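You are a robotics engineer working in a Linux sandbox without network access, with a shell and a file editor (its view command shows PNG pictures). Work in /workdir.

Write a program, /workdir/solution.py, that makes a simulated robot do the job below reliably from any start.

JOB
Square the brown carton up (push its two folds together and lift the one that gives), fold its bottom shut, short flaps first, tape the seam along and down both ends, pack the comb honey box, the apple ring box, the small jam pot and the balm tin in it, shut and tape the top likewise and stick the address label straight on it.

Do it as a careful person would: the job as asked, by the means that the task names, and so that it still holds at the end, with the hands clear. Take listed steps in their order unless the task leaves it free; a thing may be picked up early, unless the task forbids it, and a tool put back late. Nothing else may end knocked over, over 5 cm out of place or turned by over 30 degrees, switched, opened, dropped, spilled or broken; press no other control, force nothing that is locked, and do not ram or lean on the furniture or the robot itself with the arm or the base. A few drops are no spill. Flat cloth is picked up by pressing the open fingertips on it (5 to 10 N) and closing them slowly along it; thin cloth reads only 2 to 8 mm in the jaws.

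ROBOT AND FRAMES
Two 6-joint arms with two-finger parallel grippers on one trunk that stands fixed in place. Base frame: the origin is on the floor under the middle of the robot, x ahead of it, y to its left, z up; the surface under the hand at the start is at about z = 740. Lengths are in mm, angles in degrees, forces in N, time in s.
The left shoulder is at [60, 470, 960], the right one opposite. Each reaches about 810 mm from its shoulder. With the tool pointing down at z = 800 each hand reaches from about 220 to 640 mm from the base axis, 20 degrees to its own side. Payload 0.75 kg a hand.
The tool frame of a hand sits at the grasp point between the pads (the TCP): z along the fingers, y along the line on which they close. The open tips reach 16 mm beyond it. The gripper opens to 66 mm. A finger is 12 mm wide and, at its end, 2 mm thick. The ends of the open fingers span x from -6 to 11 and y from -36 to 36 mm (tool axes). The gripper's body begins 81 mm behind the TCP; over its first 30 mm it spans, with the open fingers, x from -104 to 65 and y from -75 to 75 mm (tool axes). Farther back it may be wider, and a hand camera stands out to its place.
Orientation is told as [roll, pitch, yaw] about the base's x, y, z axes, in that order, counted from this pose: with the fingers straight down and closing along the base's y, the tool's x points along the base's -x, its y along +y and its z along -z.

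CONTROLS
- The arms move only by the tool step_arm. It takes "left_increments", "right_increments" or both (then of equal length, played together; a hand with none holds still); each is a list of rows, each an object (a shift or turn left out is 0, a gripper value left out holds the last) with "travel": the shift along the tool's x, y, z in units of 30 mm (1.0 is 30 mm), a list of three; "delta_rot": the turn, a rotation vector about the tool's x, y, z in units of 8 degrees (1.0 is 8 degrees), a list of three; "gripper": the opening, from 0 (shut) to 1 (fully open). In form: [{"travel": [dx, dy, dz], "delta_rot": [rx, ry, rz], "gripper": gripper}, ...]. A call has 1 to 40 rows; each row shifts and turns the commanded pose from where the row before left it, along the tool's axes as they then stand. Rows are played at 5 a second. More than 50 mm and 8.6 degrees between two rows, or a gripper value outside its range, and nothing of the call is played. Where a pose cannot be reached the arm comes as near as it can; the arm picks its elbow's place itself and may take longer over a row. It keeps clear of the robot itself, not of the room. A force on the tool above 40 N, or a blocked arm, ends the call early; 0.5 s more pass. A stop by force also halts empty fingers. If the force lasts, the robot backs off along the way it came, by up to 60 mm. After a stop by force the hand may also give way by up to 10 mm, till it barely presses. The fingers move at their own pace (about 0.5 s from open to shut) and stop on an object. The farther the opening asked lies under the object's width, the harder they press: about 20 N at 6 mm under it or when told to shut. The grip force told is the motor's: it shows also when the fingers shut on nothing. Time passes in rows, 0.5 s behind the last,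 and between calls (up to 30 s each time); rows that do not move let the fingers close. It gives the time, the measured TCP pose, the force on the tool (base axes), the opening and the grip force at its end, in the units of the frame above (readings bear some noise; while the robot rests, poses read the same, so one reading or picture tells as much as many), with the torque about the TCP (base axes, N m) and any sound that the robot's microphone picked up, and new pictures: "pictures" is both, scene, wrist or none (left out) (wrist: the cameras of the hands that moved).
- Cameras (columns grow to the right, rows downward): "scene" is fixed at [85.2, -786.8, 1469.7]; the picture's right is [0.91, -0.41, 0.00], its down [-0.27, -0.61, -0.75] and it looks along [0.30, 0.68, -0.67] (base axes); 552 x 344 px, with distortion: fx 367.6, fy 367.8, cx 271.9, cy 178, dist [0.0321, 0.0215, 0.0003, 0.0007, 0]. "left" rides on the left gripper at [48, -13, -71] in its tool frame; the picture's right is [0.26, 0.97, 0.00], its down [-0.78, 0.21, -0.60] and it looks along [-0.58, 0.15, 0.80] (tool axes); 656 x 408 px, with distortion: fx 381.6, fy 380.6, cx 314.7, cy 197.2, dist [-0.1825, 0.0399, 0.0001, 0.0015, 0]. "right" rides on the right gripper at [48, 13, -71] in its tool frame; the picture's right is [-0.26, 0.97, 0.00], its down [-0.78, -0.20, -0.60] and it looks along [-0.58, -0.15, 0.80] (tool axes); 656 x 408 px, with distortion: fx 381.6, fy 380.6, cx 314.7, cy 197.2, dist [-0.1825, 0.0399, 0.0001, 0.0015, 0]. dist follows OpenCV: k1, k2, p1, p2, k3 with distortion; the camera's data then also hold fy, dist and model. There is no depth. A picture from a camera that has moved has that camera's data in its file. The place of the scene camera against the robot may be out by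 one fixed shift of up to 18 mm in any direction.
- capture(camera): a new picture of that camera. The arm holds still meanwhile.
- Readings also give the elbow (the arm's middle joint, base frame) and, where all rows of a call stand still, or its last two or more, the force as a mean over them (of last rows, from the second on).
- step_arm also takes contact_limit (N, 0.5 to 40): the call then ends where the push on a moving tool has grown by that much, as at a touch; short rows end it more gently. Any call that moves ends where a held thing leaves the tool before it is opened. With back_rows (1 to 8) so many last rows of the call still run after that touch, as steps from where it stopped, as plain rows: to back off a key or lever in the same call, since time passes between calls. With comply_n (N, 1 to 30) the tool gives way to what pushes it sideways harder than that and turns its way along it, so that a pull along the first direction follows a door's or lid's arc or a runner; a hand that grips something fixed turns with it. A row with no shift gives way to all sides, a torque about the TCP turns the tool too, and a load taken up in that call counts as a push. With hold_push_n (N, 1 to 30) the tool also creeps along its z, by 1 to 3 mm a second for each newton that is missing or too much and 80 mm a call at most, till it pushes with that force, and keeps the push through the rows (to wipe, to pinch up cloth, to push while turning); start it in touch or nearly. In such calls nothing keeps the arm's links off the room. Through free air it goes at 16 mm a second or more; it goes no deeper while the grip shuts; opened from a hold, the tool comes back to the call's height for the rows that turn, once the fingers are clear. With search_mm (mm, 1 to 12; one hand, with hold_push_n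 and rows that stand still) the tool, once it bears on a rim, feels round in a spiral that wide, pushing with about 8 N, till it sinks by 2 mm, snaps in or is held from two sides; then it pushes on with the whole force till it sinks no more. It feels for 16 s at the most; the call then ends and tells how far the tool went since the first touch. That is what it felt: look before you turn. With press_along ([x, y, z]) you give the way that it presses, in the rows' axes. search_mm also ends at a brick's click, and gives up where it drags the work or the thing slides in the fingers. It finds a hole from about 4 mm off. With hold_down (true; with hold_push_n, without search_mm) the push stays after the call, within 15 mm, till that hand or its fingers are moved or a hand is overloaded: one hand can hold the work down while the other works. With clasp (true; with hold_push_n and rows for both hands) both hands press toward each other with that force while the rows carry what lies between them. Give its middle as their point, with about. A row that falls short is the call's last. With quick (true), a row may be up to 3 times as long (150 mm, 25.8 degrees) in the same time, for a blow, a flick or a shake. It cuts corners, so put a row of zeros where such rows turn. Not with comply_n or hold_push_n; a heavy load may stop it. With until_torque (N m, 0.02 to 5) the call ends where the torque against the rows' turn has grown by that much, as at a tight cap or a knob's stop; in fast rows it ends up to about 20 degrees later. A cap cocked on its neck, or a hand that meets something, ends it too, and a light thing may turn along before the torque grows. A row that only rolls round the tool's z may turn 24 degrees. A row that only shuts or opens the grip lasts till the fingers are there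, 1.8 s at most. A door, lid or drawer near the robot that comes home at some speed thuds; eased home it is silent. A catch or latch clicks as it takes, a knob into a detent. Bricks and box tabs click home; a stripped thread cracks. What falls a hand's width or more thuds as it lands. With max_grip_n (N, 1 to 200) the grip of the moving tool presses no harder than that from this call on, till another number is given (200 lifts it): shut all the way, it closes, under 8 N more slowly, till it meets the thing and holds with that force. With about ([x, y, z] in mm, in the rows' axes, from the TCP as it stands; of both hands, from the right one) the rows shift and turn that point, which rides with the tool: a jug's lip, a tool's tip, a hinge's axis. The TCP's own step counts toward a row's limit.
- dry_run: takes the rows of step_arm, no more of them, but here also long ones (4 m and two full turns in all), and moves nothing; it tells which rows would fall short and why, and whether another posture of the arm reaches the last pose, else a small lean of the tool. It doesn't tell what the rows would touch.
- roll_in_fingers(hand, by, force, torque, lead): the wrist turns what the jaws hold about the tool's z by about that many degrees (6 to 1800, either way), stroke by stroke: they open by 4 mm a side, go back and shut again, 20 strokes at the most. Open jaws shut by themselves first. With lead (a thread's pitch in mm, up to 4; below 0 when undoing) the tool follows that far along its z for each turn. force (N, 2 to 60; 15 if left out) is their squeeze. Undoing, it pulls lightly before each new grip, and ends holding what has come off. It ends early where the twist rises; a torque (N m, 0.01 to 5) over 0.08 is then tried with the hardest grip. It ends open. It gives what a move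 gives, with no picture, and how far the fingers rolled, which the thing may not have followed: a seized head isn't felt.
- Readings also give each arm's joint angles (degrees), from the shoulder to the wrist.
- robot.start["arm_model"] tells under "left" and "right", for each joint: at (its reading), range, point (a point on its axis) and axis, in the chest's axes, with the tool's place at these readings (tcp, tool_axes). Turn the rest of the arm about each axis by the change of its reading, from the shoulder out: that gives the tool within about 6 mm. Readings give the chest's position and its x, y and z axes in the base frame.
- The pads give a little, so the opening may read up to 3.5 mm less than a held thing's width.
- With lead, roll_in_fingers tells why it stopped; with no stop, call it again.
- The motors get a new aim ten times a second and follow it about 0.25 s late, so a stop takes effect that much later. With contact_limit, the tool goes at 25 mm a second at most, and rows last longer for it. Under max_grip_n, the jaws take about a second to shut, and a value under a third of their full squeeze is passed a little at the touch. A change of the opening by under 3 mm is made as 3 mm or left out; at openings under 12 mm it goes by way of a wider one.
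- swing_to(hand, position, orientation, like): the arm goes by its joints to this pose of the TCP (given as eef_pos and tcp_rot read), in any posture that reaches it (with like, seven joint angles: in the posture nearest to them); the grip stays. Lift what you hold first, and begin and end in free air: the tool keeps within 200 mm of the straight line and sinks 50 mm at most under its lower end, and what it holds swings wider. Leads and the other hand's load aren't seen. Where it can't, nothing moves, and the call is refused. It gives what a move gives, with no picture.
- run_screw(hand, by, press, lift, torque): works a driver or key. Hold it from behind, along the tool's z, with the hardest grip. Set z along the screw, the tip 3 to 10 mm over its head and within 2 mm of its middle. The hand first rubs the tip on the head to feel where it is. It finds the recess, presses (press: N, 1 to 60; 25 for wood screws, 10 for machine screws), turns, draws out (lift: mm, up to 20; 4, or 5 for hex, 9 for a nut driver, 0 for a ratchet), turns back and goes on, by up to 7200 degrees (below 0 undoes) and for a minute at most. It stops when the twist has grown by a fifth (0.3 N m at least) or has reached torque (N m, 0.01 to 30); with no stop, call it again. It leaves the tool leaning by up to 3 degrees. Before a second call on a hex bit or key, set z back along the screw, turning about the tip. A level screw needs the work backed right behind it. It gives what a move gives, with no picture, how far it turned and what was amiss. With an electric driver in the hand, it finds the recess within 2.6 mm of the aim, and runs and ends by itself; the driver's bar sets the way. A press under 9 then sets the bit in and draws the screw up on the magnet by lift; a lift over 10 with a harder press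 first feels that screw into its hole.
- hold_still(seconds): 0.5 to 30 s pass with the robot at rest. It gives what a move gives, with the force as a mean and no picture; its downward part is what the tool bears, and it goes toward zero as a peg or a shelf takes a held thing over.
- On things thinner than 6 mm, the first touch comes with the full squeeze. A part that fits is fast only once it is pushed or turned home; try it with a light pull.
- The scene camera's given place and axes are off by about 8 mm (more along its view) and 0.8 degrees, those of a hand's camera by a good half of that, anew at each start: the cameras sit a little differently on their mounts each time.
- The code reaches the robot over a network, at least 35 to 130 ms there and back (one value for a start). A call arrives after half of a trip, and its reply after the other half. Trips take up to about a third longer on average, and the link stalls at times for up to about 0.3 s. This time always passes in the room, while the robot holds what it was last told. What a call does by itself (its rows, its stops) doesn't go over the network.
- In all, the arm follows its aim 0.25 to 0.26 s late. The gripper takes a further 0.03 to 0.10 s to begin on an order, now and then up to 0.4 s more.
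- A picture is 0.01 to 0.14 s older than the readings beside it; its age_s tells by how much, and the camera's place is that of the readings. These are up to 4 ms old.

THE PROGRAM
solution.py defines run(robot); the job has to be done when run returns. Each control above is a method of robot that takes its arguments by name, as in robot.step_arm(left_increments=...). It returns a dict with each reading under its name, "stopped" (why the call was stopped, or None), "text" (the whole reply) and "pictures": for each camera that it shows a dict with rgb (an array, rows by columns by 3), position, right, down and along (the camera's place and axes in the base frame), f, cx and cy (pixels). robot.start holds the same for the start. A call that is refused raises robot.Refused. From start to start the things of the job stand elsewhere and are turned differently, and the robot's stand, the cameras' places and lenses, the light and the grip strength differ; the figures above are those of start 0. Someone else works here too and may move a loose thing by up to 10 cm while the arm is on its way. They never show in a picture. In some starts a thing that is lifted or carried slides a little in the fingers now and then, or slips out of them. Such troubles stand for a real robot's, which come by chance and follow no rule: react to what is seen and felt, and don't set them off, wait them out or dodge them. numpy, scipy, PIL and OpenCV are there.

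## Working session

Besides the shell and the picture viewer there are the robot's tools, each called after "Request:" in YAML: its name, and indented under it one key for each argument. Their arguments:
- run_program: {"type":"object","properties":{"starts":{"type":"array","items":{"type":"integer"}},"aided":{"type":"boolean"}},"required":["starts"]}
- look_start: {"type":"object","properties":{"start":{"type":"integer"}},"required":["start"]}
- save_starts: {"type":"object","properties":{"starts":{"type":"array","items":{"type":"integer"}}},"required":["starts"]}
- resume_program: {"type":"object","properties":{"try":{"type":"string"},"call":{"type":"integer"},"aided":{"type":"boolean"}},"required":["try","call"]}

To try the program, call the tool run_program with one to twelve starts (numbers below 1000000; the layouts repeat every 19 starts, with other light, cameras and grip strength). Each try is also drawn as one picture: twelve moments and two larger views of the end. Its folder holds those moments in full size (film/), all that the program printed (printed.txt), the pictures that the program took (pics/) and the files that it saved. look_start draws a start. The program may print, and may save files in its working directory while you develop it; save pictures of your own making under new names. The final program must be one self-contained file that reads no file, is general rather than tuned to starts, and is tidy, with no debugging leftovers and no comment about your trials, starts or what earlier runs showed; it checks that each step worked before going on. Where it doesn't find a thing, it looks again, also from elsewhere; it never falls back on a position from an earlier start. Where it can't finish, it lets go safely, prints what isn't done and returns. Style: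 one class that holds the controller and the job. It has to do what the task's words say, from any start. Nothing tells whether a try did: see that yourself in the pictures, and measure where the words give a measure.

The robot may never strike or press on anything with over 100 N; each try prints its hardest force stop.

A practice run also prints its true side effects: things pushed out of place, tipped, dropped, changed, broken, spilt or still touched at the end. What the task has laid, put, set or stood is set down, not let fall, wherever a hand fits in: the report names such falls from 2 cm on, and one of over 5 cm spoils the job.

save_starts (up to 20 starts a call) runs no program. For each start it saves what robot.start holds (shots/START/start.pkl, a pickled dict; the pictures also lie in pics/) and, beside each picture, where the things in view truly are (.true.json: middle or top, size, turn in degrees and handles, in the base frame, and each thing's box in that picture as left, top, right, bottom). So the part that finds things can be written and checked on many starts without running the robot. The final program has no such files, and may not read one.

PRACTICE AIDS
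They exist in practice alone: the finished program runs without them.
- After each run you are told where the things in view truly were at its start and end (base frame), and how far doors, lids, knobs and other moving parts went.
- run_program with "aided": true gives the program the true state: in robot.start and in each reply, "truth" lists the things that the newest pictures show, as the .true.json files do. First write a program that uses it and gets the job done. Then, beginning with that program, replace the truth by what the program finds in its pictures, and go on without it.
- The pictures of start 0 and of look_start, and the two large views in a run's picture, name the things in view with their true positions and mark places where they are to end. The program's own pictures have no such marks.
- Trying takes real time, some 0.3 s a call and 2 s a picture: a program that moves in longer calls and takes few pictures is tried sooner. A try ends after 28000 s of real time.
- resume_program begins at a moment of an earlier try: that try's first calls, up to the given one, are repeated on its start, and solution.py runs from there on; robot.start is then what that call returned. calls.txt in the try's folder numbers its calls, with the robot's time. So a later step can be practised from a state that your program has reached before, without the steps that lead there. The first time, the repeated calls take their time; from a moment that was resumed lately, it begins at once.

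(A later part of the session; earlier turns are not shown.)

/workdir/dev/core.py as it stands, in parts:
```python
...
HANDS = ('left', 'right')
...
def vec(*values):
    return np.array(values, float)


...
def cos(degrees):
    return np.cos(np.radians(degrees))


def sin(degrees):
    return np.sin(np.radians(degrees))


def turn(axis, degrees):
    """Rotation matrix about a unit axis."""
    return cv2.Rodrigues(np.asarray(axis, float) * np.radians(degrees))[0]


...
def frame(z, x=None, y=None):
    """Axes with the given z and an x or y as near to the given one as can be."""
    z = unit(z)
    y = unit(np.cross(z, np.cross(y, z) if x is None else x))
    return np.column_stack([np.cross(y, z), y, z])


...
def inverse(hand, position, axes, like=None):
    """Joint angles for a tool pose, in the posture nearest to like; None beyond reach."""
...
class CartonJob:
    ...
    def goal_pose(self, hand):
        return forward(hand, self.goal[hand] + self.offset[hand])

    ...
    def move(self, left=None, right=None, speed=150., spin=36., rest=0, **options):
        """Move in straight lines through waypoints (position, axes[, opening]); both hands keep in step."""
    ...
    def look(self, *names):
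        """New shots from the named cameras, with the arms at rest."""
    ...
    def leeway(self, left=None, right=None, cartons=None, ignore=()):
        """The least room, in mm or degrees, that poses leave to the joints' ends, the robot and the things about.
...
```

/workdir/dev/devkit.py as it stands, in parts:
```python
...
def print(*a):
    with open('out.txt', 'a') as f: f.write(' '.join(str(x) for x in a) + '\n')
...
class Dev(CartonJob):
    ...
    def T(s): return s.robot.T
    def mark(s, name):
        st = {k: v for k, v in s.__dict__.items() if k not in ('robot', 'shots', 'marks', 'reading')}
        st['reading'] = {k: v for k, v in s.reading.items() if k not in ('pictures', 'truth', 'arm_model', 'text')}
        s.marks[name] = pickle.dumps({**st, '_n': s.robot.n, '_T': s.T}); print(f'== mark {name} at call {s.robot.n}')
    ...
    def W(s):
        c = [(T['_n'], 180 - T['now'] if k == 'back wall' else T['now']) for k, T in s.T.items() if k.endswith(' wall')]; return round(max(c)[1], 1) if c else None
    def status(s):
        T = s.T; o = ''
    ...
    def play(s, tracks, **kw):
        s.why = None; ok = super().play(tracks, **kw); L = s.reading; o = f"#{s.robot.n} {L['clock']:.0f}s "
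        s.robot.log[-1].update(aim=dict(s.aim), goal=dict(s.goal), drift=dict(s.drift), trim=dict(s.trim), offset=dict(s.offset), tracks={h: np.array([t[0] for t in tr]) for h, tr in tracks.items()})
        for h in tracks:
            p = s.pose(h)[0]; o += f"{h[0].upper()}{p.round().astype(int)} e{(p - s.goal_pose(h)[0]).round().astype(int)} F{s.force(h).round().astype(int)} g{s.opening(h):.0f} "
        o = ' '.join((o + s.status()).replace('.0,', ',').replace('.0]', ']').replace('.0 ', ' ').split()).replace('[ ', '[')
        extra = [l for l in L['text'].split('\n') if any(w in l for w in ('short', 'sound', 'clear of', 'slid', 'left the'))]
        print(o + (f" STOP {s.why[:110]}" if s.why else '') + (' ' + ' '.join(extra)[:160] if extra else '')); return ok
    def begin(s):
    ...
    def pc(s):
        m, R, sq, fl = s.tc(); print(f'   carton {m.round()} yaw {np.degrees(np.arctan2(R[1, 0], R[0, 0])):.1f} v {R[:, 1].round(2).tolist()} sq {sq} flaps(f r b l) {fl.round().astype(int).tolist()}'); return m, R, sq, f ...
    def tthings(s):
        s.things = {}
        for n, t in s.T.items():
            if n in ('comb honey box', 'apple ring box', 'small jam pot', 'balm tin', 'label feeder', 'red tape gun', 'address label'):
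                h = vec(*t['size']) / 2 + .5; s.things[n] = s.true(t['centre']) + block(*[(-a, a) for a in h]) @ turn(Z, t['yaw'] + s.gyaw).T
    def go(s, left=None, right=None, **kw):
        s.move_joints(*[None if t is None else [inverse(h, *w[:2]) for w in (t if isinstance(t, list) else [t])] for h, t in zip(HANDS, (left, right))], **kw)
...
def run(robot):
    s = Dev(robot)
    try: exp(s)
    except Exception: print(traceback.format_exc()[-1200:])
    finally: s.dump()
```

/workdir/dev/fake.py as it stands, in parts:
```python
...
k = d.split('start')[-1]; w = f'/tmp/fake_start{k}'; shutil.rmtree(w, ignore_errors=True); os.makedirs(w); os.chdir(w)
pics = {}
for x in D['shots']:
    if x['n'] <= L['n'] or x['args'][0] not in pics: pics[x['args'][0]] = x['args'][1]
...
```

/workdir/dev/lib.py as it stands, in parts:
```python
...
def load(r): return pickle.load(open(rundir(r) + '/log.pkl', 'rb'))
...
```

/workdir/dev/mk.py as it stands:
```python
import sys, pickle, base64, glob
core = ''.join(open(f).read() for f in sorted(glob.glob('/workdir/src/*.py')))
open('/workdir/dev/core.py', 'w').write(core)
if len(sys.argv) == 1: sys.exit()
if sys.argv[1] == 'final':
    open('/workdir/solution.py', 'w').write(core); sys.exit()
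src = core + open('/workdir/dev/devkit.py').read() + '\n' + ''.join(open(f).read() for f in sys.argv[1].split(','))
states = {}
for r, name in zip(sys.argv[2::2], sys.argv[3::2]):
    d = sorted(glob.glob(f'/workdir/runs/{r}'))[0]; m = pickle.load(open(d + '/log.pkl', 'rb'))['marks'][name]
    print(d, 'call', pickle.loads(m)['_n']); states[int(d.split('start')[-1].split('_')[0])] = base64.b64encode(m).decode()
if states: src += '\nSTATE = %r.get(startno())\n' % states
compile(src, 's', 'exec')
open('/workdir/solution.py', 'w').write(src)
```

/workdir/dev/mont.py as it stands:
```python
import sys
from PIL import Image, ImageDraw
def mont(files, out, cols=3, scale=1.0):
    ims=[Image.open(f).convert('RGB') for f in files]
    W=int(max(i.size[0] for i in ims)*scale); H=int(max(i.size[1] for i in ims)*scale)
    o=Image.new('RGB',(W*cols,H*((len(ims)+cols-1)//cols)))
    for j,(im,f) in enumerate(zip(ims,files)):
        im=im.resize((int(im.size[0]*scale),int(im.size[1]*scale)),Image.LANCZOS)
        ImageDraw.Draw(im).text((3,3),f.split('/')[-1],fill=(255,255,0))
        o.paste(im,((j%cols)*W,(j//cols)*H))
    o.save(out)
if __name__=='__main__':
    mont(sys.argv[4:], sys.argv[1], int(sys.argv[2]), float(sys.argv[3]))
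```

View /workdir/runs/016_start24/film.png

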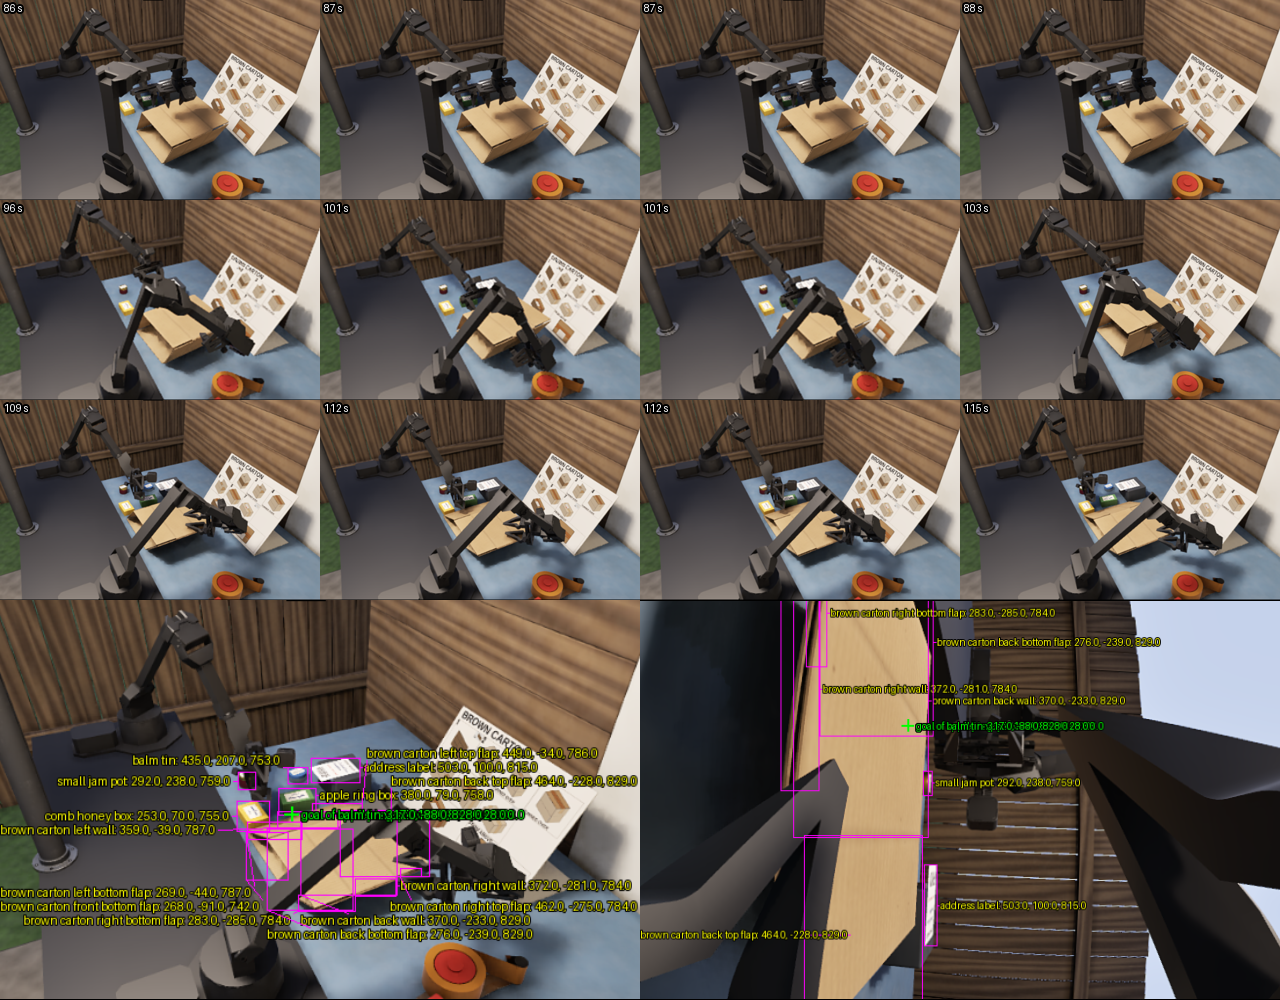

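```bash
cd /workdir/dev && cat >> devkit.py <<'EOF'
def tip(p, R, op=None, at=(3, 0, 17)): return (p - R @ vec(*at), R) + (() if op is None else (op,))
def fake(): return 'fake' in os.getcwd()
EOF
python3 - <<'EOF'
import re
s=open('/workdir/dev/devkit.py').read()
s=s.replace("c = [(T['_n'], 180 - T['now'] if k == 'back wall' else T['now']) for k, T in s.T.items() if k.endswith(' wall')]; return round(max(c)[1], 1) if c else None",
"c = [(T['_n'], 180 - T['now'] if k == 'back wall' else T['now']) for k, T in s.T.items() if k.endswith(' wall')]\n        return 65.4 if fake() and max(c)[1] > 132 else round(max(c)[1], 1)")
open('/workdir/dev/devkit.py','w').write(s)
EOF
cat > e10.py <<'EOF'
def standup(s):
    s.tthings(); s.show = ''; s.look('right', 'scene'); m, R, sq, fl = s.pc(); u, v, w = R.T
    s.move((s.goal_pose('left')[0] + vec(0, 120, 120), None))
    hinge = m + w * (85 * sin(sq) + 2) - v * 51
    def at(hinge, v, pitch, back=0, op=None, side=1):
        z = v * cos(pitch) - Z * sin(pitch); return hinge - z * (73 + back), frame(z, x=side * np.cross(v, Z)), op
    def app(back, op, side): 
        p, Rt, _ = at(hinge, v, 30, side=side); return hinge - v * 73 - Rt[:, 2] * back, Rt, op
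    vg = turn(Z, -68)[:, 1]; goal = vec(340, -200, 740 + 85 + 102) + vg * 79
    for side in (1, -1):
        way = [app(60, 66, side), app(0, 66, side), at(hinge, v, 30, 0, 0, side), at(hinge + Z * 100, v, 45, 0, 0, side), at(goal + Z * 70, vg, 65, 0, 0, side), at(goal, vg, 90, 0, 0, side)]
        print(side, [round(s.leeway(None, x)) for x in way], inverse('right', *way[0][:2]), inverse('right', *way[-1][:2]))
    side = -1
    p, Rt, _ = app(70, 66, side); s.go(None, (p + Z * 70, Rt), opening=66); s.move(None, app(60, 66, side)); s.move(None, app(0, 66, side), speed=60, pictures='both'); s.pc()
    s.move(None, [app(0, 30, side), at(hinge, v, 30, 0, 20, side)], speed=60); s.move(None, at(hinge, v, 30, 0, 0, side), rest=3, pictures='both'); s.pc()
    s.move(None, at(hinge + Z * 50, v, 40), speed=60, pictures='both') if 0 else None
    for h, vv, pitch in [(hinge + Z * 50, v, 40), (hinge + Z * 110, v, 55), (goal + Z * 70, vg, 65), (goal + Z * 25, vg, 65), (goal, vg, 65), (goal, vg, 90)]:
        s.move(None, at(h, vv, pitch, 0, 0, side), speed=60, spin=20, pictures='both'); s.pc()
    s.move(None, at(goal, vg, 90, 0, 50, side), rest=3); s.move(None, at(goal, vg, 90, 80, 50, side), pictures='both'); s.pc(); s.mark('up')
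def exp(s):
    standup(s)
EOF
python3 mk.py e10.py 011_start24 sq && python3 fake.py 011_start24 35 | grep -v carton
```

```text
/workdir/runs/011_start24 call 35
1 [20, 20, 23, 46, 54, 36] [ 95.7 -12.3 154.3 -73.3  65.5  47.4] [ 40.3  21.2  72.3  -0.   86.5 -71.7]
-1 [20, 20, 23, 7, 54, 36] [  95.7  -12.3  154.3  -73.3   65.5 -132.6] [ 40.3  21.2  72.3  -0.   86.5 108.3]
Traceback (most recent call last):
  File "/workdir/solution.py", line 729, in run
    try: exp(s)
         ~~~^^^
  File "/workdir/solution.py", line 756, in exp
    standup(s)
    ~~~~~~~^^^
  File "/workdir/solution.py", line 753, in standup
    s.move(None, at(h, vv, pitch, 0, 0, side), speed=60, spin=20, pictures='both'); s.pc()
    ~~~~~~^^^^^^^^^^^^^^^^^^^^^^^^^^^^^^^^^^^^^^^^^^^^^^^^^^^^^^^^^^^^^^^^^^^^^^^^
  File "/workdir/solution.py", line 240, in move
    raise RuntimeError(f'the {hand} arm cannot reach {here[hand][0].round()}')
RuntimeError: the right arm cannot reach [ 283. -254. 1000.]
```

```bash
cd /workdir/dev && sed -i 's/^    side = -1/    side = 1/' e10.py && python3 mk.py e10.py 011_start24 sq && python3 fake.py 011_start24 35 | grep -v carton
```

```text
/workdir/runs/011_start24 call 35
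1 [20, 20, 23, 46, 54, 36] [ 95.7 -12.3 154.3 -73.3  65.5  47.4] [ 40.3  21.2  72.3  -0.   86.5 -71.7]
-1 [20, 20, 23, 7, 54, 36] [  95.7  -12.3  154.3  -73.3   65.5 -132.6] [ 40.3  21.2  72.3  -0.   86.5 108.3]
== mark up at call 50
```

Request:
resume_program:
  try: "011_start24"
  call: 35
  aided: true

```text
start 24: the program ran to its end; ended at 121 s after 15 calls; force stops 0; side effects: none; picture: runs/017_start24/film.png
truly, at the start (base frame, mm): brown carton middle [358.0, -145.0, 742.0], turned -90.0 degrees; comb honey box middle [253.0, 70.0, 755.0], turned -87.0 degrees; brown carton inside top [313.0, -145.0, 828.0], turned -90.0 degrees; apple ring box middle [380.0, 79.0, 758.0], turned 174.0 degrees; small jam pot middle [292.0, 238.0, 759.0], turned 8.0 degrees; balm tin middle [435.0, 207.0, 753.0], turned -171.0 degrees; address label middle [503.0, 100.0, 815.0], turned -90.0 degrees; label feeder middle [529.0, 100.0, 777.0], turned -90.0 degrees; brown carton left bottom flap middle [268.0, -110.0, 749.0], turned to 0.0 degrees (shut 90.0, open 0.0); brown carton left wall middle [358.0, -110.0, 749.0], turned to 2.0 degrees (shut 90.0, open 0.0); brown carton front bottom flap middle [264.0, -145.0, 742.0], turned to 0.0 degrees (shut 90.0, open 0.0); brown carton back bottom flap middle [264.0, -315.0, 752.0], turned to 0.0 degrees (shut 90.0, open 0.0); brown carton back wall middle [358.0, -315.0, 752.0], turned to 178.0 degrees (shut 90.0, open 0.0); brown carton left top flap middle [448.0, -110.0, 749.0], turned to 0.0 degrees (shut 90.0, open 0.0); brown carton front top flap middle [452.0, -145.0, 742.0], turned to 0.0 degrees (shut 90.0, open 0.0); brown carton right bottom flap middle [268.0, -350.0,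 745.0], turned to -0.0 degrees (shut 90.0, open 0.0)
truly, at the end (base frame, mm): brown carton middle [258.0, -209.0, 876.0], turned -69.0 degrees; comb honey box middle [253.0, 70.0, 755.0], turned -87.0 degrees; brown carton inside top [339.0, -178.0, 921.0], turned -69.0 degrees; apple ring box middle [380.0, 79.0, 758.0], turned 174.0 degrees; small jam pot middle [292.0, 238.0, 759.0], turned 8.0 degrees; balm tin middle [435.0, 207.0, 753.0], turned -171.0 degrees; address label middle [503.0, 100.0, 815.0], turned -90.0 degrees; brown carton back bottom flap middle [426.0, -206.0, 970.0], turned to 8.2 degrees (shut 90.0, open 0.0); brown carton left bottom flap middle [302.0, -93.0, 966.0], turned to -0.0 degrees (shut 90.0, open 0.0); brown carton right bottom flap middle [388.0, -322.0, 966.0], turned to -1.5 degrees (shut 90.0, open 0.0); brown carton front bottom flap middle [259.0, -209.0, 970.0], turned to 0.6 degrees (shut 90.0, open 0.0); brown carton back wall middle [432.0, -204.0, 876.0], turned to 109.8 degrees (shut 90.0, open 0.0); brown carton left wall middle [302.0, -93.0, 876.0], turned to 70.2 degrees (shut 90.0, open 0.0); label feeder middle [529.0, 100.0, 777.0], turned -90.0 degrees; brown carton right wall middle [388.0, -321.0, 876.0], turned to 70.2 degrees (shut 90.0, open 0.0); brown carton left top flap middle [302.0, -92.0, 787.0], turned to -1.0 degrees (shut 90.0, open 0.0)
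truly, parts that move: brown carton left bottom flap turns from 90 (shut) to 0 (open) degrees: 0 at the start, 0 to 0 on the way, -0 at the end; brown carton left wall turns from 90 (shut) to 0 (open) degrees: 2 at the start, 2 to 71.1 on the way, 70.2 at the end; brown carton front bottom flap turns from 90 (shut) to 0 (open) degrees: 0 at the start, 0 to 0.6 on the way, 0.6 at the end; brown carton back bottom flap turns from 90 (shut) to 0 (open) degrees: 0 at the start, -10.6 to 30.4 on the way, 8.2 at the end; brown carton back wall turns from 90 (shut) to 0 (open) degrees: 178 at the start, 108.9 to 178 on the way, 109.8 at the end; brown carton left top flap turns from 90 (shut) to 0 (open) degrees: 0 at the start, -1.9 to 0 on the way, -1 at the end; brown carton front top flap turns from 90 (shut) to 0 (open) degrees: 0 at the start, 0 to 11.2 on the way, 11.2 at the end; brown carton right bottom flap turns from 90 (shut) to 0 (open) degrees: -0 at the start, -9.4 to -0 on the way, -1.5 at the end
```

```bash
cd /workdir && cat > dev/o.sh <<'EOF'
#!/bin/bash
# print out.txt of the newest run(s)
n=$(ls /workdir/runs | tail -1 | cut -c1-3); for d in /workdir/runs/${1:-$n}_*; do echo "-- $d"; cut -c1-${W:-200} $d/out.txt; done
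EOF
chmod +x dev/o.sh; dev/o.sh
```

```text
-- /workdir/runs/017_start24
#36 88s R[361 -264 972] e[1 0 2] F[1 1 -4] g50
   carton [ 396. -243.  821.] yaw -83.0 v [0.99, 0.12, -0.0] sq 65.4 flaps(f r b l) [[1, 0, 0, 0], [0, 0, 0, 0]]
#37 90s L[348 124 905] e[0 -2 1] F[6 -7 -2] g50
1 [21, 21, 24, 46, 54, 36] [ 93.3 -11.3 153.1 -72.9  64.7  46.9] [ 40.3  21.2  72.3  -0.   86.5 -71.7]
-1 [21, 21, 24, 6, 54, 36] [  93.3  -11.3  153.1  -72.9   64.7 -133.1] [ 40.3  21.2  72.3  -0.   86.5 108.3]
#38 96s R[212 -266 1006] e[0 0 0] F[1 9 0] g66
#39 98s R[220 -262 932] e[-1 2 2] F[-2 2 4] g66
#40 100s R[273 -256 901] e[0 1 1] F[-4 -6 3] g66
   carton [ 396. -243.  821.] yaw -83.0 v [0.99, 0.12, -0.0] sq 65.4 flaps(f r b l) [[1, 0, 0, 0], [0, 0, 0, 0]]
#41 102s R[282 -257 936] e[0 0 -1] F[-2 0 -7] g20
#42 104s R[283 -257 938] e[1 0 1] F[-1 -1 0] g5
   carton [ 406. -242.  828.] yaw -83.8 v [0.99, 0.11, -0.11] sq 63.2 flaps(f r b l) [[1, 0, -11, 0], [0, 0, 0, 0]]
#43 106s R[290 -257 998] e[0 -1 1] F[1 1 -6] g3
   carton [ 371. -237.  860.] yaw -84.1 v [0.89, 0.09, -0.44] sq 54.5 flaps(f r b l) [[1, 0, -10, 0], [0, 0, 0, 0]]
#44 109s R[302 -255 1069] e[-2 -1 -1] F[-4 -6 -7] g2
   carton [ 316. -263.  908.] yaw -83.5 v [0.6, 0.07, -0.8] sq 71.1 flaps(f r b l) [[1, 0, -3, 0], [0, 0, 0, 0]]
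#45 112s R[383 -183 1062] e[-2 -1 -1] F[-8 -7 -7] g2
   carton [ 373. -197.  901.] yaw -68.3 v [0.42, 0.17, -0.89] sq 71.1 flaps(f r b l) [[1, 0, -3, 0], [0, 0, 0, 0]]
#46 114s R[394 -184 1036] e[10 -2 18] F[10 4 20] g4
   carton [ 386. -193.  890.] yaw -68.0 v [0.3, 0.12, -0.95] sq 68.7 flaps(f r b l) [[1, -4, 17, 0], [10, 0, 0, -2]]
#47 115s R[396 -184 1021] e[11 -2 27] F[8 2 21] g6
   carton [ 394. -191.  888.] yaw -67.7 v [0.25, 0.1, -0.96] sq 68.3 flaps(f r b l) [[1, -9, 30, 0], [11, 0, 0, -2]]
#48 118s R[416 -172 1011] e[3 -2 11] F[-7 -8 5] g3
   carton [ 347. -208.  876.] yaw -68.6 v [0.0, 0.0, -1.0] sq 70.2 flaps(f r b l) [[1, -2, 4, 0], [11, 1, 0, -1]]
#49 120s R[415 -171 1002] e[2 0 2] F[-2 -2 1] g50
#50 121s R[414 -172 1080] e[0 -2 0] F[-11 -10 -9] g50
   carton [ 347. -208.  876.] yaw -68.6 v [0.0, 0.0, -1.0] sq 70.2 flaps(f r b l) [[1, -2, 8, 0], [11, 1, 0, -1]]
== mark up at call 50
```

```bash
cd /workdir/dev && cat > e11.py <<'EOF'
def shear(s):
    s.look('right', 'scene'); m, R, sq, fl = s.pc(); u, w = R[:, 0], R[:, 2]; C = m + 120 * u + 85 * (u * cos(sq) + w * sin(sq)); C[2] = 1012
    RL = frame(-Z * cos(52) + u * sin(52), x=-Z); pl = C - 180 * u - 6 * w - Z * 8
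    def Rp(a, dz=0, op=None):
        d = u * cos(a) + w * sin(a); n = u * sin(a) - w * cos(a); return (C - 100 * d + 2 * n + Z * (dz - 16), frame(-Z, x=-d), op)
    s.quiet = True
    s.go((pl + Z * 60, RL), Rp(sq, 60), opening=40); s.move((pl, RL), Rp(sq), speed=60); s.move((pl, RL, 0), Rp(sq, 0, 0), rest=3); pl = pl + 8 * w; s.move((pl, RL), None, speed=30); a = sq
    for amax in (110, 140, 155):
        s.move(None, [Rp(x) for x in np.linspace(a, amax, 8)[1:]], spin=25, pictures='both'); s.pc()
        s.move(None, [Rp(x) for x in np.linspace(amax, 90, 8)[1:]], spin=25); s.move(None, Rp(90, 0, 66), rest=3); s.move(None, Rp(90, 45, 66), rest=5, pictures='both'); a = s.pc()[2]
        s.move(None, Rp(a, 45, 40)); s.move(None, Rp(a, 0, 40)); s.move(None, Rp(a, 0, 0), rest=3)
    s.move(None, [Rp(x) for x in np.linspace(a, 90, 4)[1:]], spin=25); s.move((pl, RL, 40), Rp(90, 0, 40), rest=3); s.move((pl + Z * 70, RL), Rp(90, 70), pictures='both'); s.pc(); s.mark('square')
def shorts(s):
    s.look('left', 'right', 'scene'); m, R, sq, fl = s.pc(); u, w = R[:, 0], R[:, 2]; s.quiet = False
    n = u * sin(sq) - w * cos(sq)
    def P(sg, phi, rho, off=0, op=0):
        h = m + sg * (120 * u + 2 * n) + Z * 47; i = -sg * n; lean = np.interp(phi, [0, 80, 130], [45, 40, 18 if sg < 0 else 5])
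        Rt = frame(i * sin(lean) - Z * cos(lean), x=-i)
        return tip(h + rho * (i * sin(phi) + Z * cos(phi)) + (2 + off) * (Z * sin(phi) - i * cos(phi)), Rt, op, (3 + 5 * np.clip((phi - 40) / 20, -1, 1), 0, 17))
    def both(*a): return P(-1, *a), P(1, *a)
    def arc(a, b, off=0): return [list(x) for x in zip(*[both(p, np.interp(p, [90, 150], [55, 40]), off) for p in np.linspace(a, b, 7)])]
    L, Rr = both(0, 55, 25); s.go((L[0] + Z * 70, L[1]), (Rr[0] + Z * 70, Rr[1]), opening=0); s.move(L, Rr); a = 0
    for amax in (45, 90, 120, 145):
        s.move(*arc(a, amax), speed=50, pictures='both'); s.pc()
        a = max(0, amax - 85); s.move(*arc(amax, a, 3), speed=70, rest=5, pictures='both'); s.pc()
    s.move(*[(s.goal_pose(h)[0] + Z * 60, None) for h in HANDS], pictures='both'); s.pc(); s.mark('shorts')
def exp(s):
    shear(s); shorts(s)
EOF
python3 - <<'EOF'
s=open('/workdir/dev/devkit.py').read()
s=s.replace("        print(o + (f\" STOP","        if ok and getattr(s, 'quiet', 0) and not kw.get('pictures') and not extra: return ok\n        print(o + (f\" STOP")
open('/workdir/dev/devkit.py','w').write(s)
EOF
python3 mk.py e11.py 017_start24 up && python3 fake.py 017_start24 50 | grep -v carton
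```

```text
/workdir/runs/017_start24 call 50
Traceback (most recent call last):
  File "/workdir/solution.py", line 730, in run
    try: exp(s)
         ~~~^^^
  File "/workdir/solution.py", line 764, in exp
    shear(s); shorts(s)
    ~~~~~^^^
  File "/workdir/solution.py", line 748, in shear
    s.move(None, [Rp(x) for x in np.linspace(a, 90, 4)[1:]], spin=25); s.move((pl, RL, 40), Rp(90, 0, 40), rest=3); s.move((pl + Z * 70, RL), Rp(90, 70), pictures='both'); s.pc(); s.mark('square')
                                                                                                                    ~~~~~~^^^^^^^^^^^^^^^^^^^^^^^^^^^^^^^^^^^^^^^^^^^^^^^^
  File "/workdir/solution.py", line 240, in move
    raise RuntimeError(f'the {hand} arm cannot reach {here[hand][0].round()}')
RuntimeError: the left arm cannot reach [ 418. -147. 1075.]
```

```bash
cd /workdir/dev && sed -i 's/s.move((pl + Z \* 70, RL), Rp(90, 70)/s.move((pl + Z * 60 - u * 30, RL), Rp(90, 70)/' e11.py && python3 mk.py e11.py 017_start24 up && python3 fake.py 017_start24 50 | grep -v carton
```

```text
/workdir/runs/017_start24 call 50
== mark square at call 79
Traceback (most recent call last):
  File "/workdir/solution.py", line 730, in run
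    try: exp(s)
         ~~~^^^
  File "/workdir/solution.py", line 764, in exp
    shear(s); shorts(s)
              ~~~~~~^^^
  File "/workdir/solution.py", line 750, in shorts
    s.look('left', 'right', 'scene'); m, R, sq, fl = s.pc(); u, w = R[:, 0], R[:, 2]; s.quiet = False
    ~~~~~~^^^^^^^^^^^^^^^^^^^^^^^^^^
  File "/workdir/solution.py", line 290, in look
    return [self.shot(name) for name in names]
            ~~~~~~~~~^^^^^^
  File "/workdir/solution.py", line 294, in shot
    return self.develop(name, self.reading['pictures'][name], {hand: self.read_joints(hand) for hand in HANDS},
                              ~~~~~~~~~~~~~~~~~~~~~~~~^^^^^^
KeyError: 'left'
```

```bash
cd /workdir/dev && python3 - <<'EOF'
s=open('fake.py').read()
s=s.replace("pics = {}\n","pics = {x['args'][0]: x['args'][1] for x in pickle.load(open('/workdir/runs/011_start24/log.pkl', 'rb'))['shots']}\n")
open('fake.py','w').write(s)
EOF
python3 fake.py 017_start24 50 | grep -v carton
```

```text
== mark square at call 79
Traceback (most recent call last):
  File "/workdir/solution.py", line 730, in run
    try: exp(s)
         ~~~^^^
  File "/workdir/solution.py", line 764, in exp
    shear(s); shorts(s)
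              ~~~~~~^^^
  File "/workdir/solution.py", line 760, in shorts
    s.move(*arc(a, amax), speed=50, pictures='both'); s.pc()
    ~~~~~~^^^^^^^^^^^^^^^^^^^^^^^^^^^^^^^^^^^^^^^^^^
  File "/workdir/solution.py", line 240, in move
    raise RuntimeError(f'the {hand} arm cannot reach {here[hand][0].round()}')
RuntimeError: the left arm cannot reach [ 311. -131.  915.]
```

```bash
cd /workdir/dev && sed -i 's/\[45, 40, 18 if sg < 0 else 5\])/[50, 45, 33 if sg < 0 else 5]); phi = min(phi, 132) if sg < 0 else phi/' e11.py && python3 mk.py e11.py 017_start24 up && python3 fake.py 017_start24 50 | grep -v carton
```

```text
/workdir/runs/017_start24 call 50
== mark square at call 79
== mark shorts at call 91
```

Request:
resume_program:
  try: "017_start24"
  call: 50
  aided: true

```text
start 24: the program ran to its end; ended at 227 s after 41 calls; force stops 0; side effects: none; picture: runs/018_start24/film.png
truly, at the start (base frame, mm): brown carton middle [358.0, -145.0, 742.0], turned -90.0 degrees; comb honey box middle [253.0, 70.0, 755.0], turned -87.0 degrees; brown carton inside top [313.0, -145.0, 828.0], turned -90.0 degrees; apple ring box middle [380.0, 79.0, 758.0], turned 174.0 degrees; small jam pot middle [292.0, 238.0, 759.0], turned 8.0 degrees; balm tin middle [435.0, 207.0, 753.0], turned -171.0 degrees; address label middle [503.0, 100.0, 815.0], turned -90.0 degrees; label feeder middle [529.0, 100.0, 777.0], turned -90.0 degrees; brown carton left bottom flap middle [268.0, -110.0, 749.0], turned to 0.0 degrees (shut 90.0, open 0.0); brown carton left wall middle [358.0, -110.0, 749.0], turned to 2.0 degrees (shut 90.0, open 0.0); brown carton front bottom flap middle [264.0, -145.0, 742.0], turned to 0.0 degrees (shut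 90.0, open 0.0); brown carton back bottom flap middle [264.0, -315.0, 752.0], turned to 0.0 degrees (shut 90.0, open 0.0); brown carton back wall middle [358.0, -315.0, 752.0], turned to 178.0 degrees (shut 90.0, open 0.0); brown carton left top flap middle [448.0, -110.0, 749.0], turned to 0.0 degrees (shut 90.0, open 0.0); brown carton front top flap middle [452.0, -145.0, 742.0], turned to 0.0 degrees (shut 90.0, open 0.0); brown carton right bottom flap middle [268.0, -350.0, 745.0], turned to -0.0 degrees (shut 90.0, open 0.0)
truly, at the end (base frame, mm): brown carton middle [393.0, -272.0, 876.0], turned -4.0 degrees; comb honey box middle [253.0, 70.0, 755.0], turned -87.0 degrees; apple ring box middle [380.0, 79.0, 758.0], turned 174.0 degrees; brown carton front bottom flap middle [393.0, -271.0, 970.0], turned to 1.0 degrees (shut 90.0, open 0.0); brown carton left bottom flap middle [322.0, -191.0, 966.0], turned to 1.4 degrees (shut 90.0, open 0.0); brown carton left wall middle [321.0, -190.0, 876.0], turned to 58.8 degrees (shut 90.0, open 0.0); brown carton back bottom flap middle [492.0, -135.0, 970.0], turned to 7.2 degrees (shut 90.0, open 0.0); brown carton right bottom flap middle [565.0, -212.0, 966.0], turned to -1.6 degrees (shut 90.0, open 0.0); brown carton back wall middle [492.0, -130.0, 876.0], turned to 121.2 degrees (shut 90.0, open 0.0); brown carton left top flap middle [321.0, -190.0, 787.0], turned to -1.0 degrees (shut 90.0, open 0.0); brown carton front top flap middle [393.0, -272.0, 783.0], turned to 0.4 degrees (shut 90.0, open 0.0); brown carton right top flap middle [564.0, -211.0, 787.0], turned to -0.1 degrees (shut 90.0, open 0.0); red tape gun middle [392.0, -576.0, 769.0], turned 10.0 degrees; leaflet middle [737.0,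 -250.0, 873.0], turned -90.0 degrees
truly, parts that move: brown carton left bottom flap turns from 90 (shut) to 0 (open) degrees: 0 at the start, -0.9 to 3.1 on the way, 1.4 at the end; brown carton left wall turns from 90 (shut) to 0 (open) degrees: 2 at the start, 2 to 135 on the way, 58.8 at the end; brown carton front bottom flap turns from 90 (shut) to 0 (open) degrees: 0 at the start, -0.8 to 1 on the way, 1 at the end; brown carton back bottom flap turns from 90 (shut) to 0 (open) degrees: 0 at the start, -10.6 to 30.4 on the way, 7.2 at the end; brown carton back wall turns from 90 (shut) to 0 (open) degrees: 178 at the start, 45 to 178 on the way, 121.2 at the end; brown carton left top flap turns from 90 (shut) to 0 (open) degrees: 0 at the start, -1 to 0 on the way, -1 at the end; brown carton front top flap turns from 90 (shut) to 0 (open) degrees: 0 at the start, 0 to 0.5 on the way, 0.4 at the end; brown carton right bottom flap turns from 90 (shut) to 0 (open) degrees: -0 at the start, -9.4 to 0.4 on the way, -1.6 at the end
```

```bash
cd /workdir && dev/o.sh
```

```text
-- /workdir/runs/018_start24
#51 122s R[414 -172 1080] e[0 -2 0] F[-12 -9 -8] g50
   carton [ 347. -208.  876.] yaw -68.6 v [0.0, 0.0, -1.0] sq 70.2 flaps(f r b l) [[1, -2, 8, 0], [11, 1, 0, -1]]
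#56 137s R[402 -383 997] e[0 2 1] F[-8 1 -2] g2
   carton [ 365. -261.  877.] yaw -69.0 v [-0.0, -0.0, -1.0] sq 109.3 flaps(f r b l) [[1, 0, 1, 0], [11, 1, 0, -1]]
#59 144s R[383 -354 1041] e[0 1 1] F[0 0 -6] g66
   carton [ 348. -223.  877.] yaw -68.7 v [-0.01, -0.0, -1.0] sq 80.0 flaps(f r b l) [[1, 0, 2, 0], [0, 1, 1, -1]]
#63 153s R[445 -410 996] e[-1 2 0] F[-10 2 -6] g3
   carton [ 402. -284.  877.] yaw -67.0 v [-0.01, -0.0, -1.0] sq 135.0 flaps(f r b l) [[1, 0, 2, 0], [0, 1, 0, -1]]
#66 161s R[383 -354 1041] e[0 1 0] F[0 -1 -5] g66
   carton [ 351. -231.  877.] yaw -68.2 v [-0.01, -0.0, -1.0] sq 85.1 flaps(f r b l) [[1, 0, 2, 0], [0, 1, 0, -1]]
#70 170s R[469 -409 995] e[-3 8 -1] F[-14 5 -3] g5
   carton [ 415. -285.  877.] yaw -61.9 v [0.0, -0.0, -1.0] sq 135.0 flaps(f r b l) [[1, -2, 2, 0], [0, 1, -1, -1]]
#73 178s R[383 -355 1041] e[-1 1 1] F[1 -1 -5] g66
   carton [ 353. -236.  878.] yaw -67.6 v [-0.01, -0.01, -1.0] sq 88.0 flaps(f r b l) [[1, 0, 2, 0], [0, 1, 0, -1]]
#79 188s L[401 -121 1062] e[0 0 -2] F[10 -16 4] g39 R[383 -356 1066] e[0 -1 0] F[0 -1 -5] g41
   carton [ 353. -235.  876.] yaw -67.7 v [0.0, 0.0, -1.0] sq 88.0 flaps(f r b l) [[1, 0, 7, -1], [0, 1, 1, -1]]
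== mark square at call 79
#80 189s L[401 -120 1063] e[0 0 -1] F[9 -16 2] g39 R[383 -356 1067] e[0 -1 1] F[-1 0 -5] g41
   carton [ 353. -235.  876.] yaw -67.7 v [0.0, 0.0, -1.0] sq 88.0 flaps(f r b l) [[1, 0, 7, -1], [0, 1, 1, -1]]
#81 193s L[294 -83 1058] e[1 1 1] F[5 -13 2] g0 R[414 -388 1058] e[1 -1 1] F[-9 3 -3] g0
#82 195s L[292 -85 988] e[-1 -1 0] F[1 -2 3] g0 R[415 -389 987] e[1 -2 -1] F[3 0 4] g0
#83 198s L[317 -147 974] e[0 2 -4] F[-5 16 -2] g0 R[392 -323 979] e[2 -1 0] F[11 -2 -1] g0
   carton [ 366. -231.  876.] yaw -27.7 v [0.0, 0.0, -1.0] sq 41.2 flaps(f r b l) [[-1, -4, 7, 3], [0, 1, 1, -1]]
#84 201s L[300 -105 988] e[0 -1 0] F[4 -12 1] g0 R[407 -368 987] e[0 -1 0] F[-9 2 -2] g0
   carton [ 372. -253.  876.] yaw -29.5 v [-0.0, 0.0, -1.0] sq 59.1 flaps(f r b l) [[-1, -2, 7, 1], [0, 1, 1, -1]]
#85 205s L[325 -168 940] e[1 1 -3] F[-6 16 -2] g0 R[383 -302 946] e[1 -2 2] F[6 -1 0] g0
   carton [ 382. -242.  880.] yaw -13.4 v [-0.02, -0.07, -1.0] sq 33.6 flaps(f r b l) [[-1, -4, 7, 2], [0, 0, 2, -1]]
#86 209s L[302 -109 989] e[0 0 1] F[4 -12 0] g0 R[404 -363 988] e[0 -2 0] F[-9 3 -1] g0
   carton [ 401. -276.  879.] yaw -12.2 v [-0.01, -0.03, -1.0] sq 55.5 flaps(f r b l) [[-1, -2, 7, 2], [0, 0, 2, -1]]
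#87 213s L[320 -159 918] e[0 0 -2] F[-7 18 -1] g0 R[384 -306 920] e[1 0 1] F[7 2 -2] g0
   carton [ 441. -206.  877.] yaw -4.7 v [-0.0, -0.01, -1.0] sq 55.9 flaps(f r b l) [[1, -2, 7, 1], [0, 0, 2, -1]]
#88 218s L[311 -137 984] e[-1 0 0] F[5 -14 1] g0 R[394 -333 985] e[0 0 1] F[-9 1 0] g0
   carton [ 443. -208.  876.] yaw -4.8 v [0.0, -0.0, -1.0] sq 57.6 flaps(f r b l) [[1, -2, 7, 1], [0, 0, 2, -1]]
#89 222s L[317 -149 915] e[0 1 -1] F[6 -14 -1] g0 R[389 -319 909] e[1 0 0] F[1 0 4] g0
   carton [ 443. -200.  876.] yaw -3.8 v [0.0, 0.0, -1.0] sq 57.6 flaps(f r b l) [[1, -2, 7, 1], [0, 0, 2, -1]]
#90 226s L[318 -159 973] e[-2 0 0] F[7 -17 0] g0 R[387 -312 974] e[0 0 2] F[-2 0 -5] g0
   carton [ 444. -201.  876.] yaw -4.0 v [0.0, -0.0, -1.0] sq 58.8 flaps(f r b l) [[1, -2, 7, 1], [0, 0, 2, -1]]
#91 227s L[319 -158 1033] e[-1 0 0] F[-2 3 -6] g0 R[386 -313 1032] e[0 -1 -1] F[-1 1 -6] g0
   carton [ 444. -201.  876.] yaw -4.0 v [0.0, -0.0, -1.0] sq 58.8 flaps(f r b l) [[1, -2, 7, 1], [0, 0, 2, -1]]
== mark shorts at call 91
```

```bash
cd /workdir/runs/018_start24 && python3 ../../dev/mont.py ../../v/m.png 3 0.7 c079_scene.jpg c080_left.jpg c080_right.jpg c083_scene.jpg c083_left.jpg c083_right.jpg
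```

```text
(no output)
```

View /workdir/v/m.png

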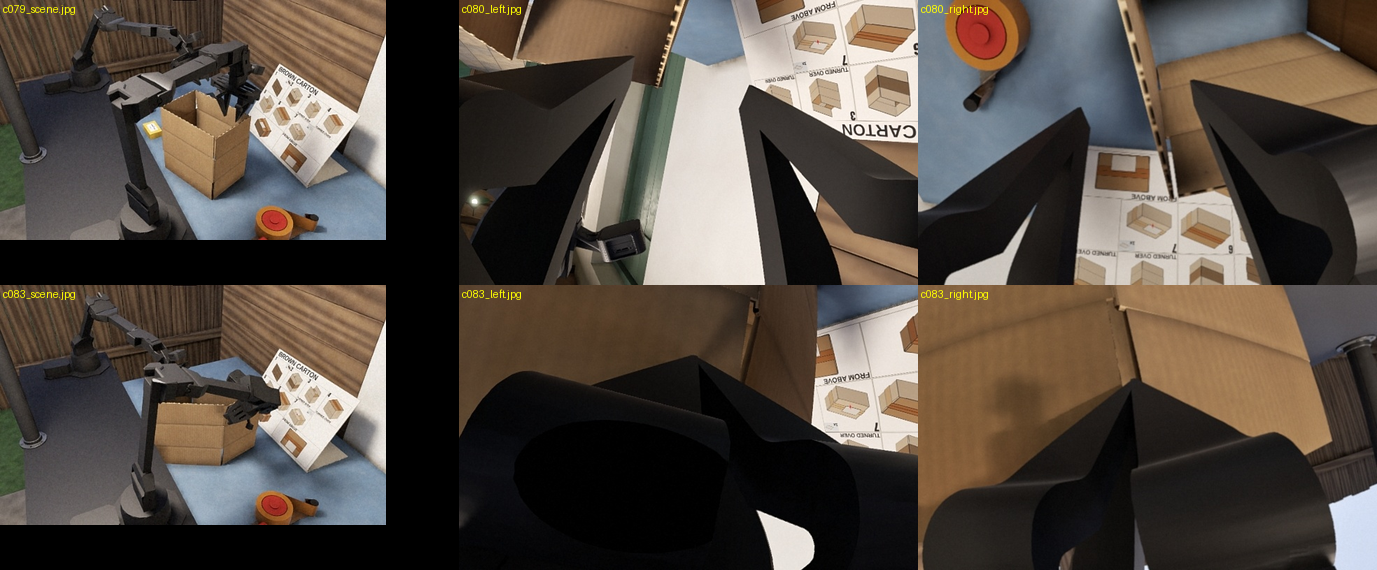

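```bash
cd /workdir/dev && cat > e12.py <<'EOF'
def standup(s):
    s.tthings(); s.show = ''; s.quiet = True; s.look('right', 'scene'); m, R, sq, fl = s.pc(); u, v, w = R.T
    s.move((s.goal_pose('left')[0] + vec(0, 120, 120), None))
    hinge = m + w * (85 * sin(sq) + 2) - v * 51
    def at(hinge, v, pitch, back=0, op=None):
        z = v * cos(pitch) - Z * sin(pitch); return hinge - z * (73 + back), frame(z, x=np.cross(v, Z)), op
    def app(back, op): Rt = at(hinge, v, 30)[1]; return hinge - v * 73 - Rt[:, 2] * back, Rt, op
    ug, wg, _ = turn(Z, -68).T; mid = vec(340, -190, 876); goal = mid + Z * 51 + wg * 87
    p, Rt, _ = app(70, 66); s.go(None, (p + Z * 70, Rt), opening=66); s.move(None, app(60, 66)); s.move(None, [app(0, 66), app(0, 30), at(hinge, v, 30, 0, 20)], speed=60); s.move(None, at(hinge, v, 30, 0, 0), rest=3)
    s.move(None, [at(hinge + Z * 50, v, 40), at(hinge + Z * 110, v, 55), at(goal + Z * 60, wg, 90)], speed=60, spin=20, pictures='both'); s.pc()
    s.move(None, at(goal, wg, 90), speed=40, pictures='both'); m, R, sq, fl = s.pc()
    if fake(): sq = 70
    u, w = ug, wg
    def Rr(a, splay=0, op=None, up=0):   # right hand on the back flap
        c = mid + Z * 51 + (w * (85 * sin(a) + 2) + u * (85 * cos(a) - 30)) if 0 else back(a); z = -Z * cos(splay) - w * sin(splay); return c - z * (73 + up), frame(z, x=u), op
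    def shift(a): return u * 170 * cos(a) + w * 170 * sin(a)
    def back(a): return goal + .5 * (shift(a) - shift(90)) * 0 + w * 0 + u * (-60 * max(0, a - 90) / 45)
    def Lf(a, splay=0, op=None, up=0):
        c = back(a) + u * 85 * cos(sq0) - shift(a) - 4 * w - u * 65; z = -Z * cos(splay) + w * sin(splay); Rt = frame(z * cos(48) + u * sin(48), x=z)
        return c - z * 77 - Rt[:, 2] * up, Rt, op
    sq0 = 65.4
    s.go(Lf(sq, 0, 40, 70), None, opening=40); s.move(Lf(sq, 0, 40), None, speed=60); s.move(Lf(sq, 0, 0), None, rest=3, pictures='both'); s.pc()
    def both(l): return [Lf(*x) for x in l], [Rr(*x) for x in l]
    s.move(*both([(a,) for a in np.linspace(sq, 135, 8)[1:]]), speed=60, rest=10, pictures='both'); s.pc()
    s.move(*both([(a,) for a in np.linspace(135, 90, 5)[1:]]), speed=80, pictures='both'); s.pc()
    s.move(*both([(90, 20), (90, 40)]), spin=25, pictures='both'); s.pc()
    s.move(*both([(90, 25), (90, 10), (90, 10, 50), (90, 10, 50), (90, 10, 50, 60)]), spin=25, pictures='both'); s.pc(); s.mark('square')
    if fake(): s.tc = lambda: (mid, np.column_stack([u, -Z, w]), 90, fl)
def shorts(s):
    m, R, sq, fl = s.pc(); u, w = R[:, 0], R[:, 2]; s.quiet = False
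    n = u * sin(sq) - w * cos(sq)
    def P(sg, phi, rho, off=0, op=60):
        h = m + sg * (120 * u + 2 * n) + Z * 47; i = -sg * n; lean = np.interp(phi, [0, 80, 130], [50, 45, 33 if sg < 0 else 5]); phi = min(phi, 132) if sg < 0 else phi
        Rt = frame(i * sin(lean) - Z * cos(lean), x=-i)
        return tip(h + rho * (i * sin(phi) + Z * cos(phi)) + (2 + off) * (Z * sin(phi) - i * cos(phi)), Rt, op, (3 + 5 * np.clip((phi - 40) / 20, -1, 1), 0, 17))
    def both(*a): return P(-1, *a), P(1, *a)
    def arc(a, b, off=0): return [list(x) for x in zip(*[both(p, np.interp(p, [60, 150], [65, 40]), off) for p in np.linspace(a, b, 7)])]
    L, Rr = both(0, 65, 25); s.go((L[0] + Z * 60 - u * 20, L[1]), (Rr[0] + Z * 70, Rr[1]), opening=60); s.move(L, Rr); a = 0
    for amax in (45, 90, 120, 145):
        s.move(*arc(a, amax), speed=50, pictures='both'); s.pc()
        a = max(0, amax - 85); s.move(*arc(amax, a, 3), speed=70, rest=5, pictures='both'); s.pc()
    s.move(*[(s.goal_pose(h)[0] + Z * 60, None) for h in HANDS], pictures='both'); s.pc(); s.mark('shorts')
def exp(s):
    standup(s); shorts(s)
EOF
python3 mk.py e12.py 011_start24 sq && python3 fake.py 011_start24 35 | grep -v carton
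```

```text
/workdir/runs/011_start24 call 35
Traceback (most recent call last):
  File "/workdir/solution.py", line 730, in run
    try: exp(s)
         ~~~^^^
  File "/workdir/solution.py", line 780, in exp
    standup(s); shorts(s)
    ~~~~~~~^^^
  File "/workdir/solution.py", line 760, in standup
    s.move(*both([(a,) for a in np.linspace(sq, 135, 8)[1:]]), speed=60, rest=10, pictures='both'); s.pc()
    ~~~~~~^^^^^^^^^^^^^^^^^^^^^^^^^^^^^^^^^^^^^^^^^^^^^^^^^^^^^^^^^^^^^^^^^^^^^^^^^^^^^^^^^^^^^^^^
  File "/workdir/solution.py", line 240, in move
    raise RuntimeError(f'the {hand} arm cannot reach {here[hand][0].round()}')
RuntimeError: the left arm cannot reach [ 280. -226. 1004.]
```

```bash
cd /workdir/dev && sed -i 's/u \* (-60 \* max(0, a - 90) \/ 45)/u * (170 * cos(a) - 170 * cos(sq)) * (.5 if a < 90 else 1) + u * (85 * cos(sq) * (a >= 90))/' e12.py && python3 mk.py e12.py 011_start24 sq && python3 fake.py 011_start24 35 | grep -v carton
```

```text
/workdir/runs/011_start24 call 35
Traceback (most recent call last):
  File "/workdir/solution.py", line 730, in run
    try: exp(s)
         ~~~^^^
  File "/workdir/solution.py", line 780, in exp
    standup(s); shorts(s)
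    ~~~~~~~^^^
  File "/workdir/solution.py", line 762, in standup
    s.move(*both([(90, 20), (90, 40)]), spin=25, pictures='both'); s.pc()
    ~~~~~~^^^^^^^^^^^^^^^^^^^^^^^^^^^^^^^^^^^^^^^^^^^^^^^^^^^^^^^
  File "/workdir/solution.py", line 240, in move
    raise RuntimeError(f'the {hand} arm cannot reach {here[hand][0].round()}')
RuntimeError: the right arm cannot reach [ 433. -121.  996.]
```

```bash
cd /workdir/dev && sed -i 's/both(\[(90, 20), (90, 40)\])/both([(90, 14)])/; s/\[(90, 25), (90, 10), (90, 10, 50), (90, 10, 50), (90, 10, 50, 60)\]/[(90, 14, 50), (90, 10, 50), (90, 5, 50), (90, 0, 50, 50)]/' e12.py && python3 mk.py e12.py 011_start24 sq && python3 fake.py 011_start24 35 | grep -v carton
```

```text
/workdir/runs/011_start24 call 35
== mark square at call 50
Traceback (most recent call last):
  File "/workdir/solution.py", line 730, in run
    try: exp(s)
         ~~~^^^
  File "/workdir/solution.py", line 780, in exp
    standup(s); shorts(s)
                ~~~~~~^^^
  File "/workdir/solution.py", line 778, in shorts
    s.move(*[(s.goal_pose(h)[0] + Z * 60, None) for h in HANDS], pictures='both'); s.pc(); s.mark('shorts')
                                                                                           ~~~~~~^^^^^^^^^^
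  File "/workdir/solution.py", line 667, in mark
    s.marks[name] = pickle.dumps({**st, '_n': s.robot.n, '_T': s.T}); print(f'== mark {name} at call {s.robot.n}')
                    ~~~~~~~~~~~~^^^^^^^^^^^^^^^^^^^^^^^^^^^^^^^^^^^^
AttributeError: Can't get local object 'standup.<locals>.<lambda>'
```

```bash
cd /workdir/dev && sed -i "s/if k not in ('robot', 'shots', 'marks', 'reading')/if k not in ('robot', 'shots', 'marks', 'reading', 'tc')/" devkit.py && python3 mk.py e12.py 011_start24 sq
```

```text
/workdir/runs/011_start24 call 35
```

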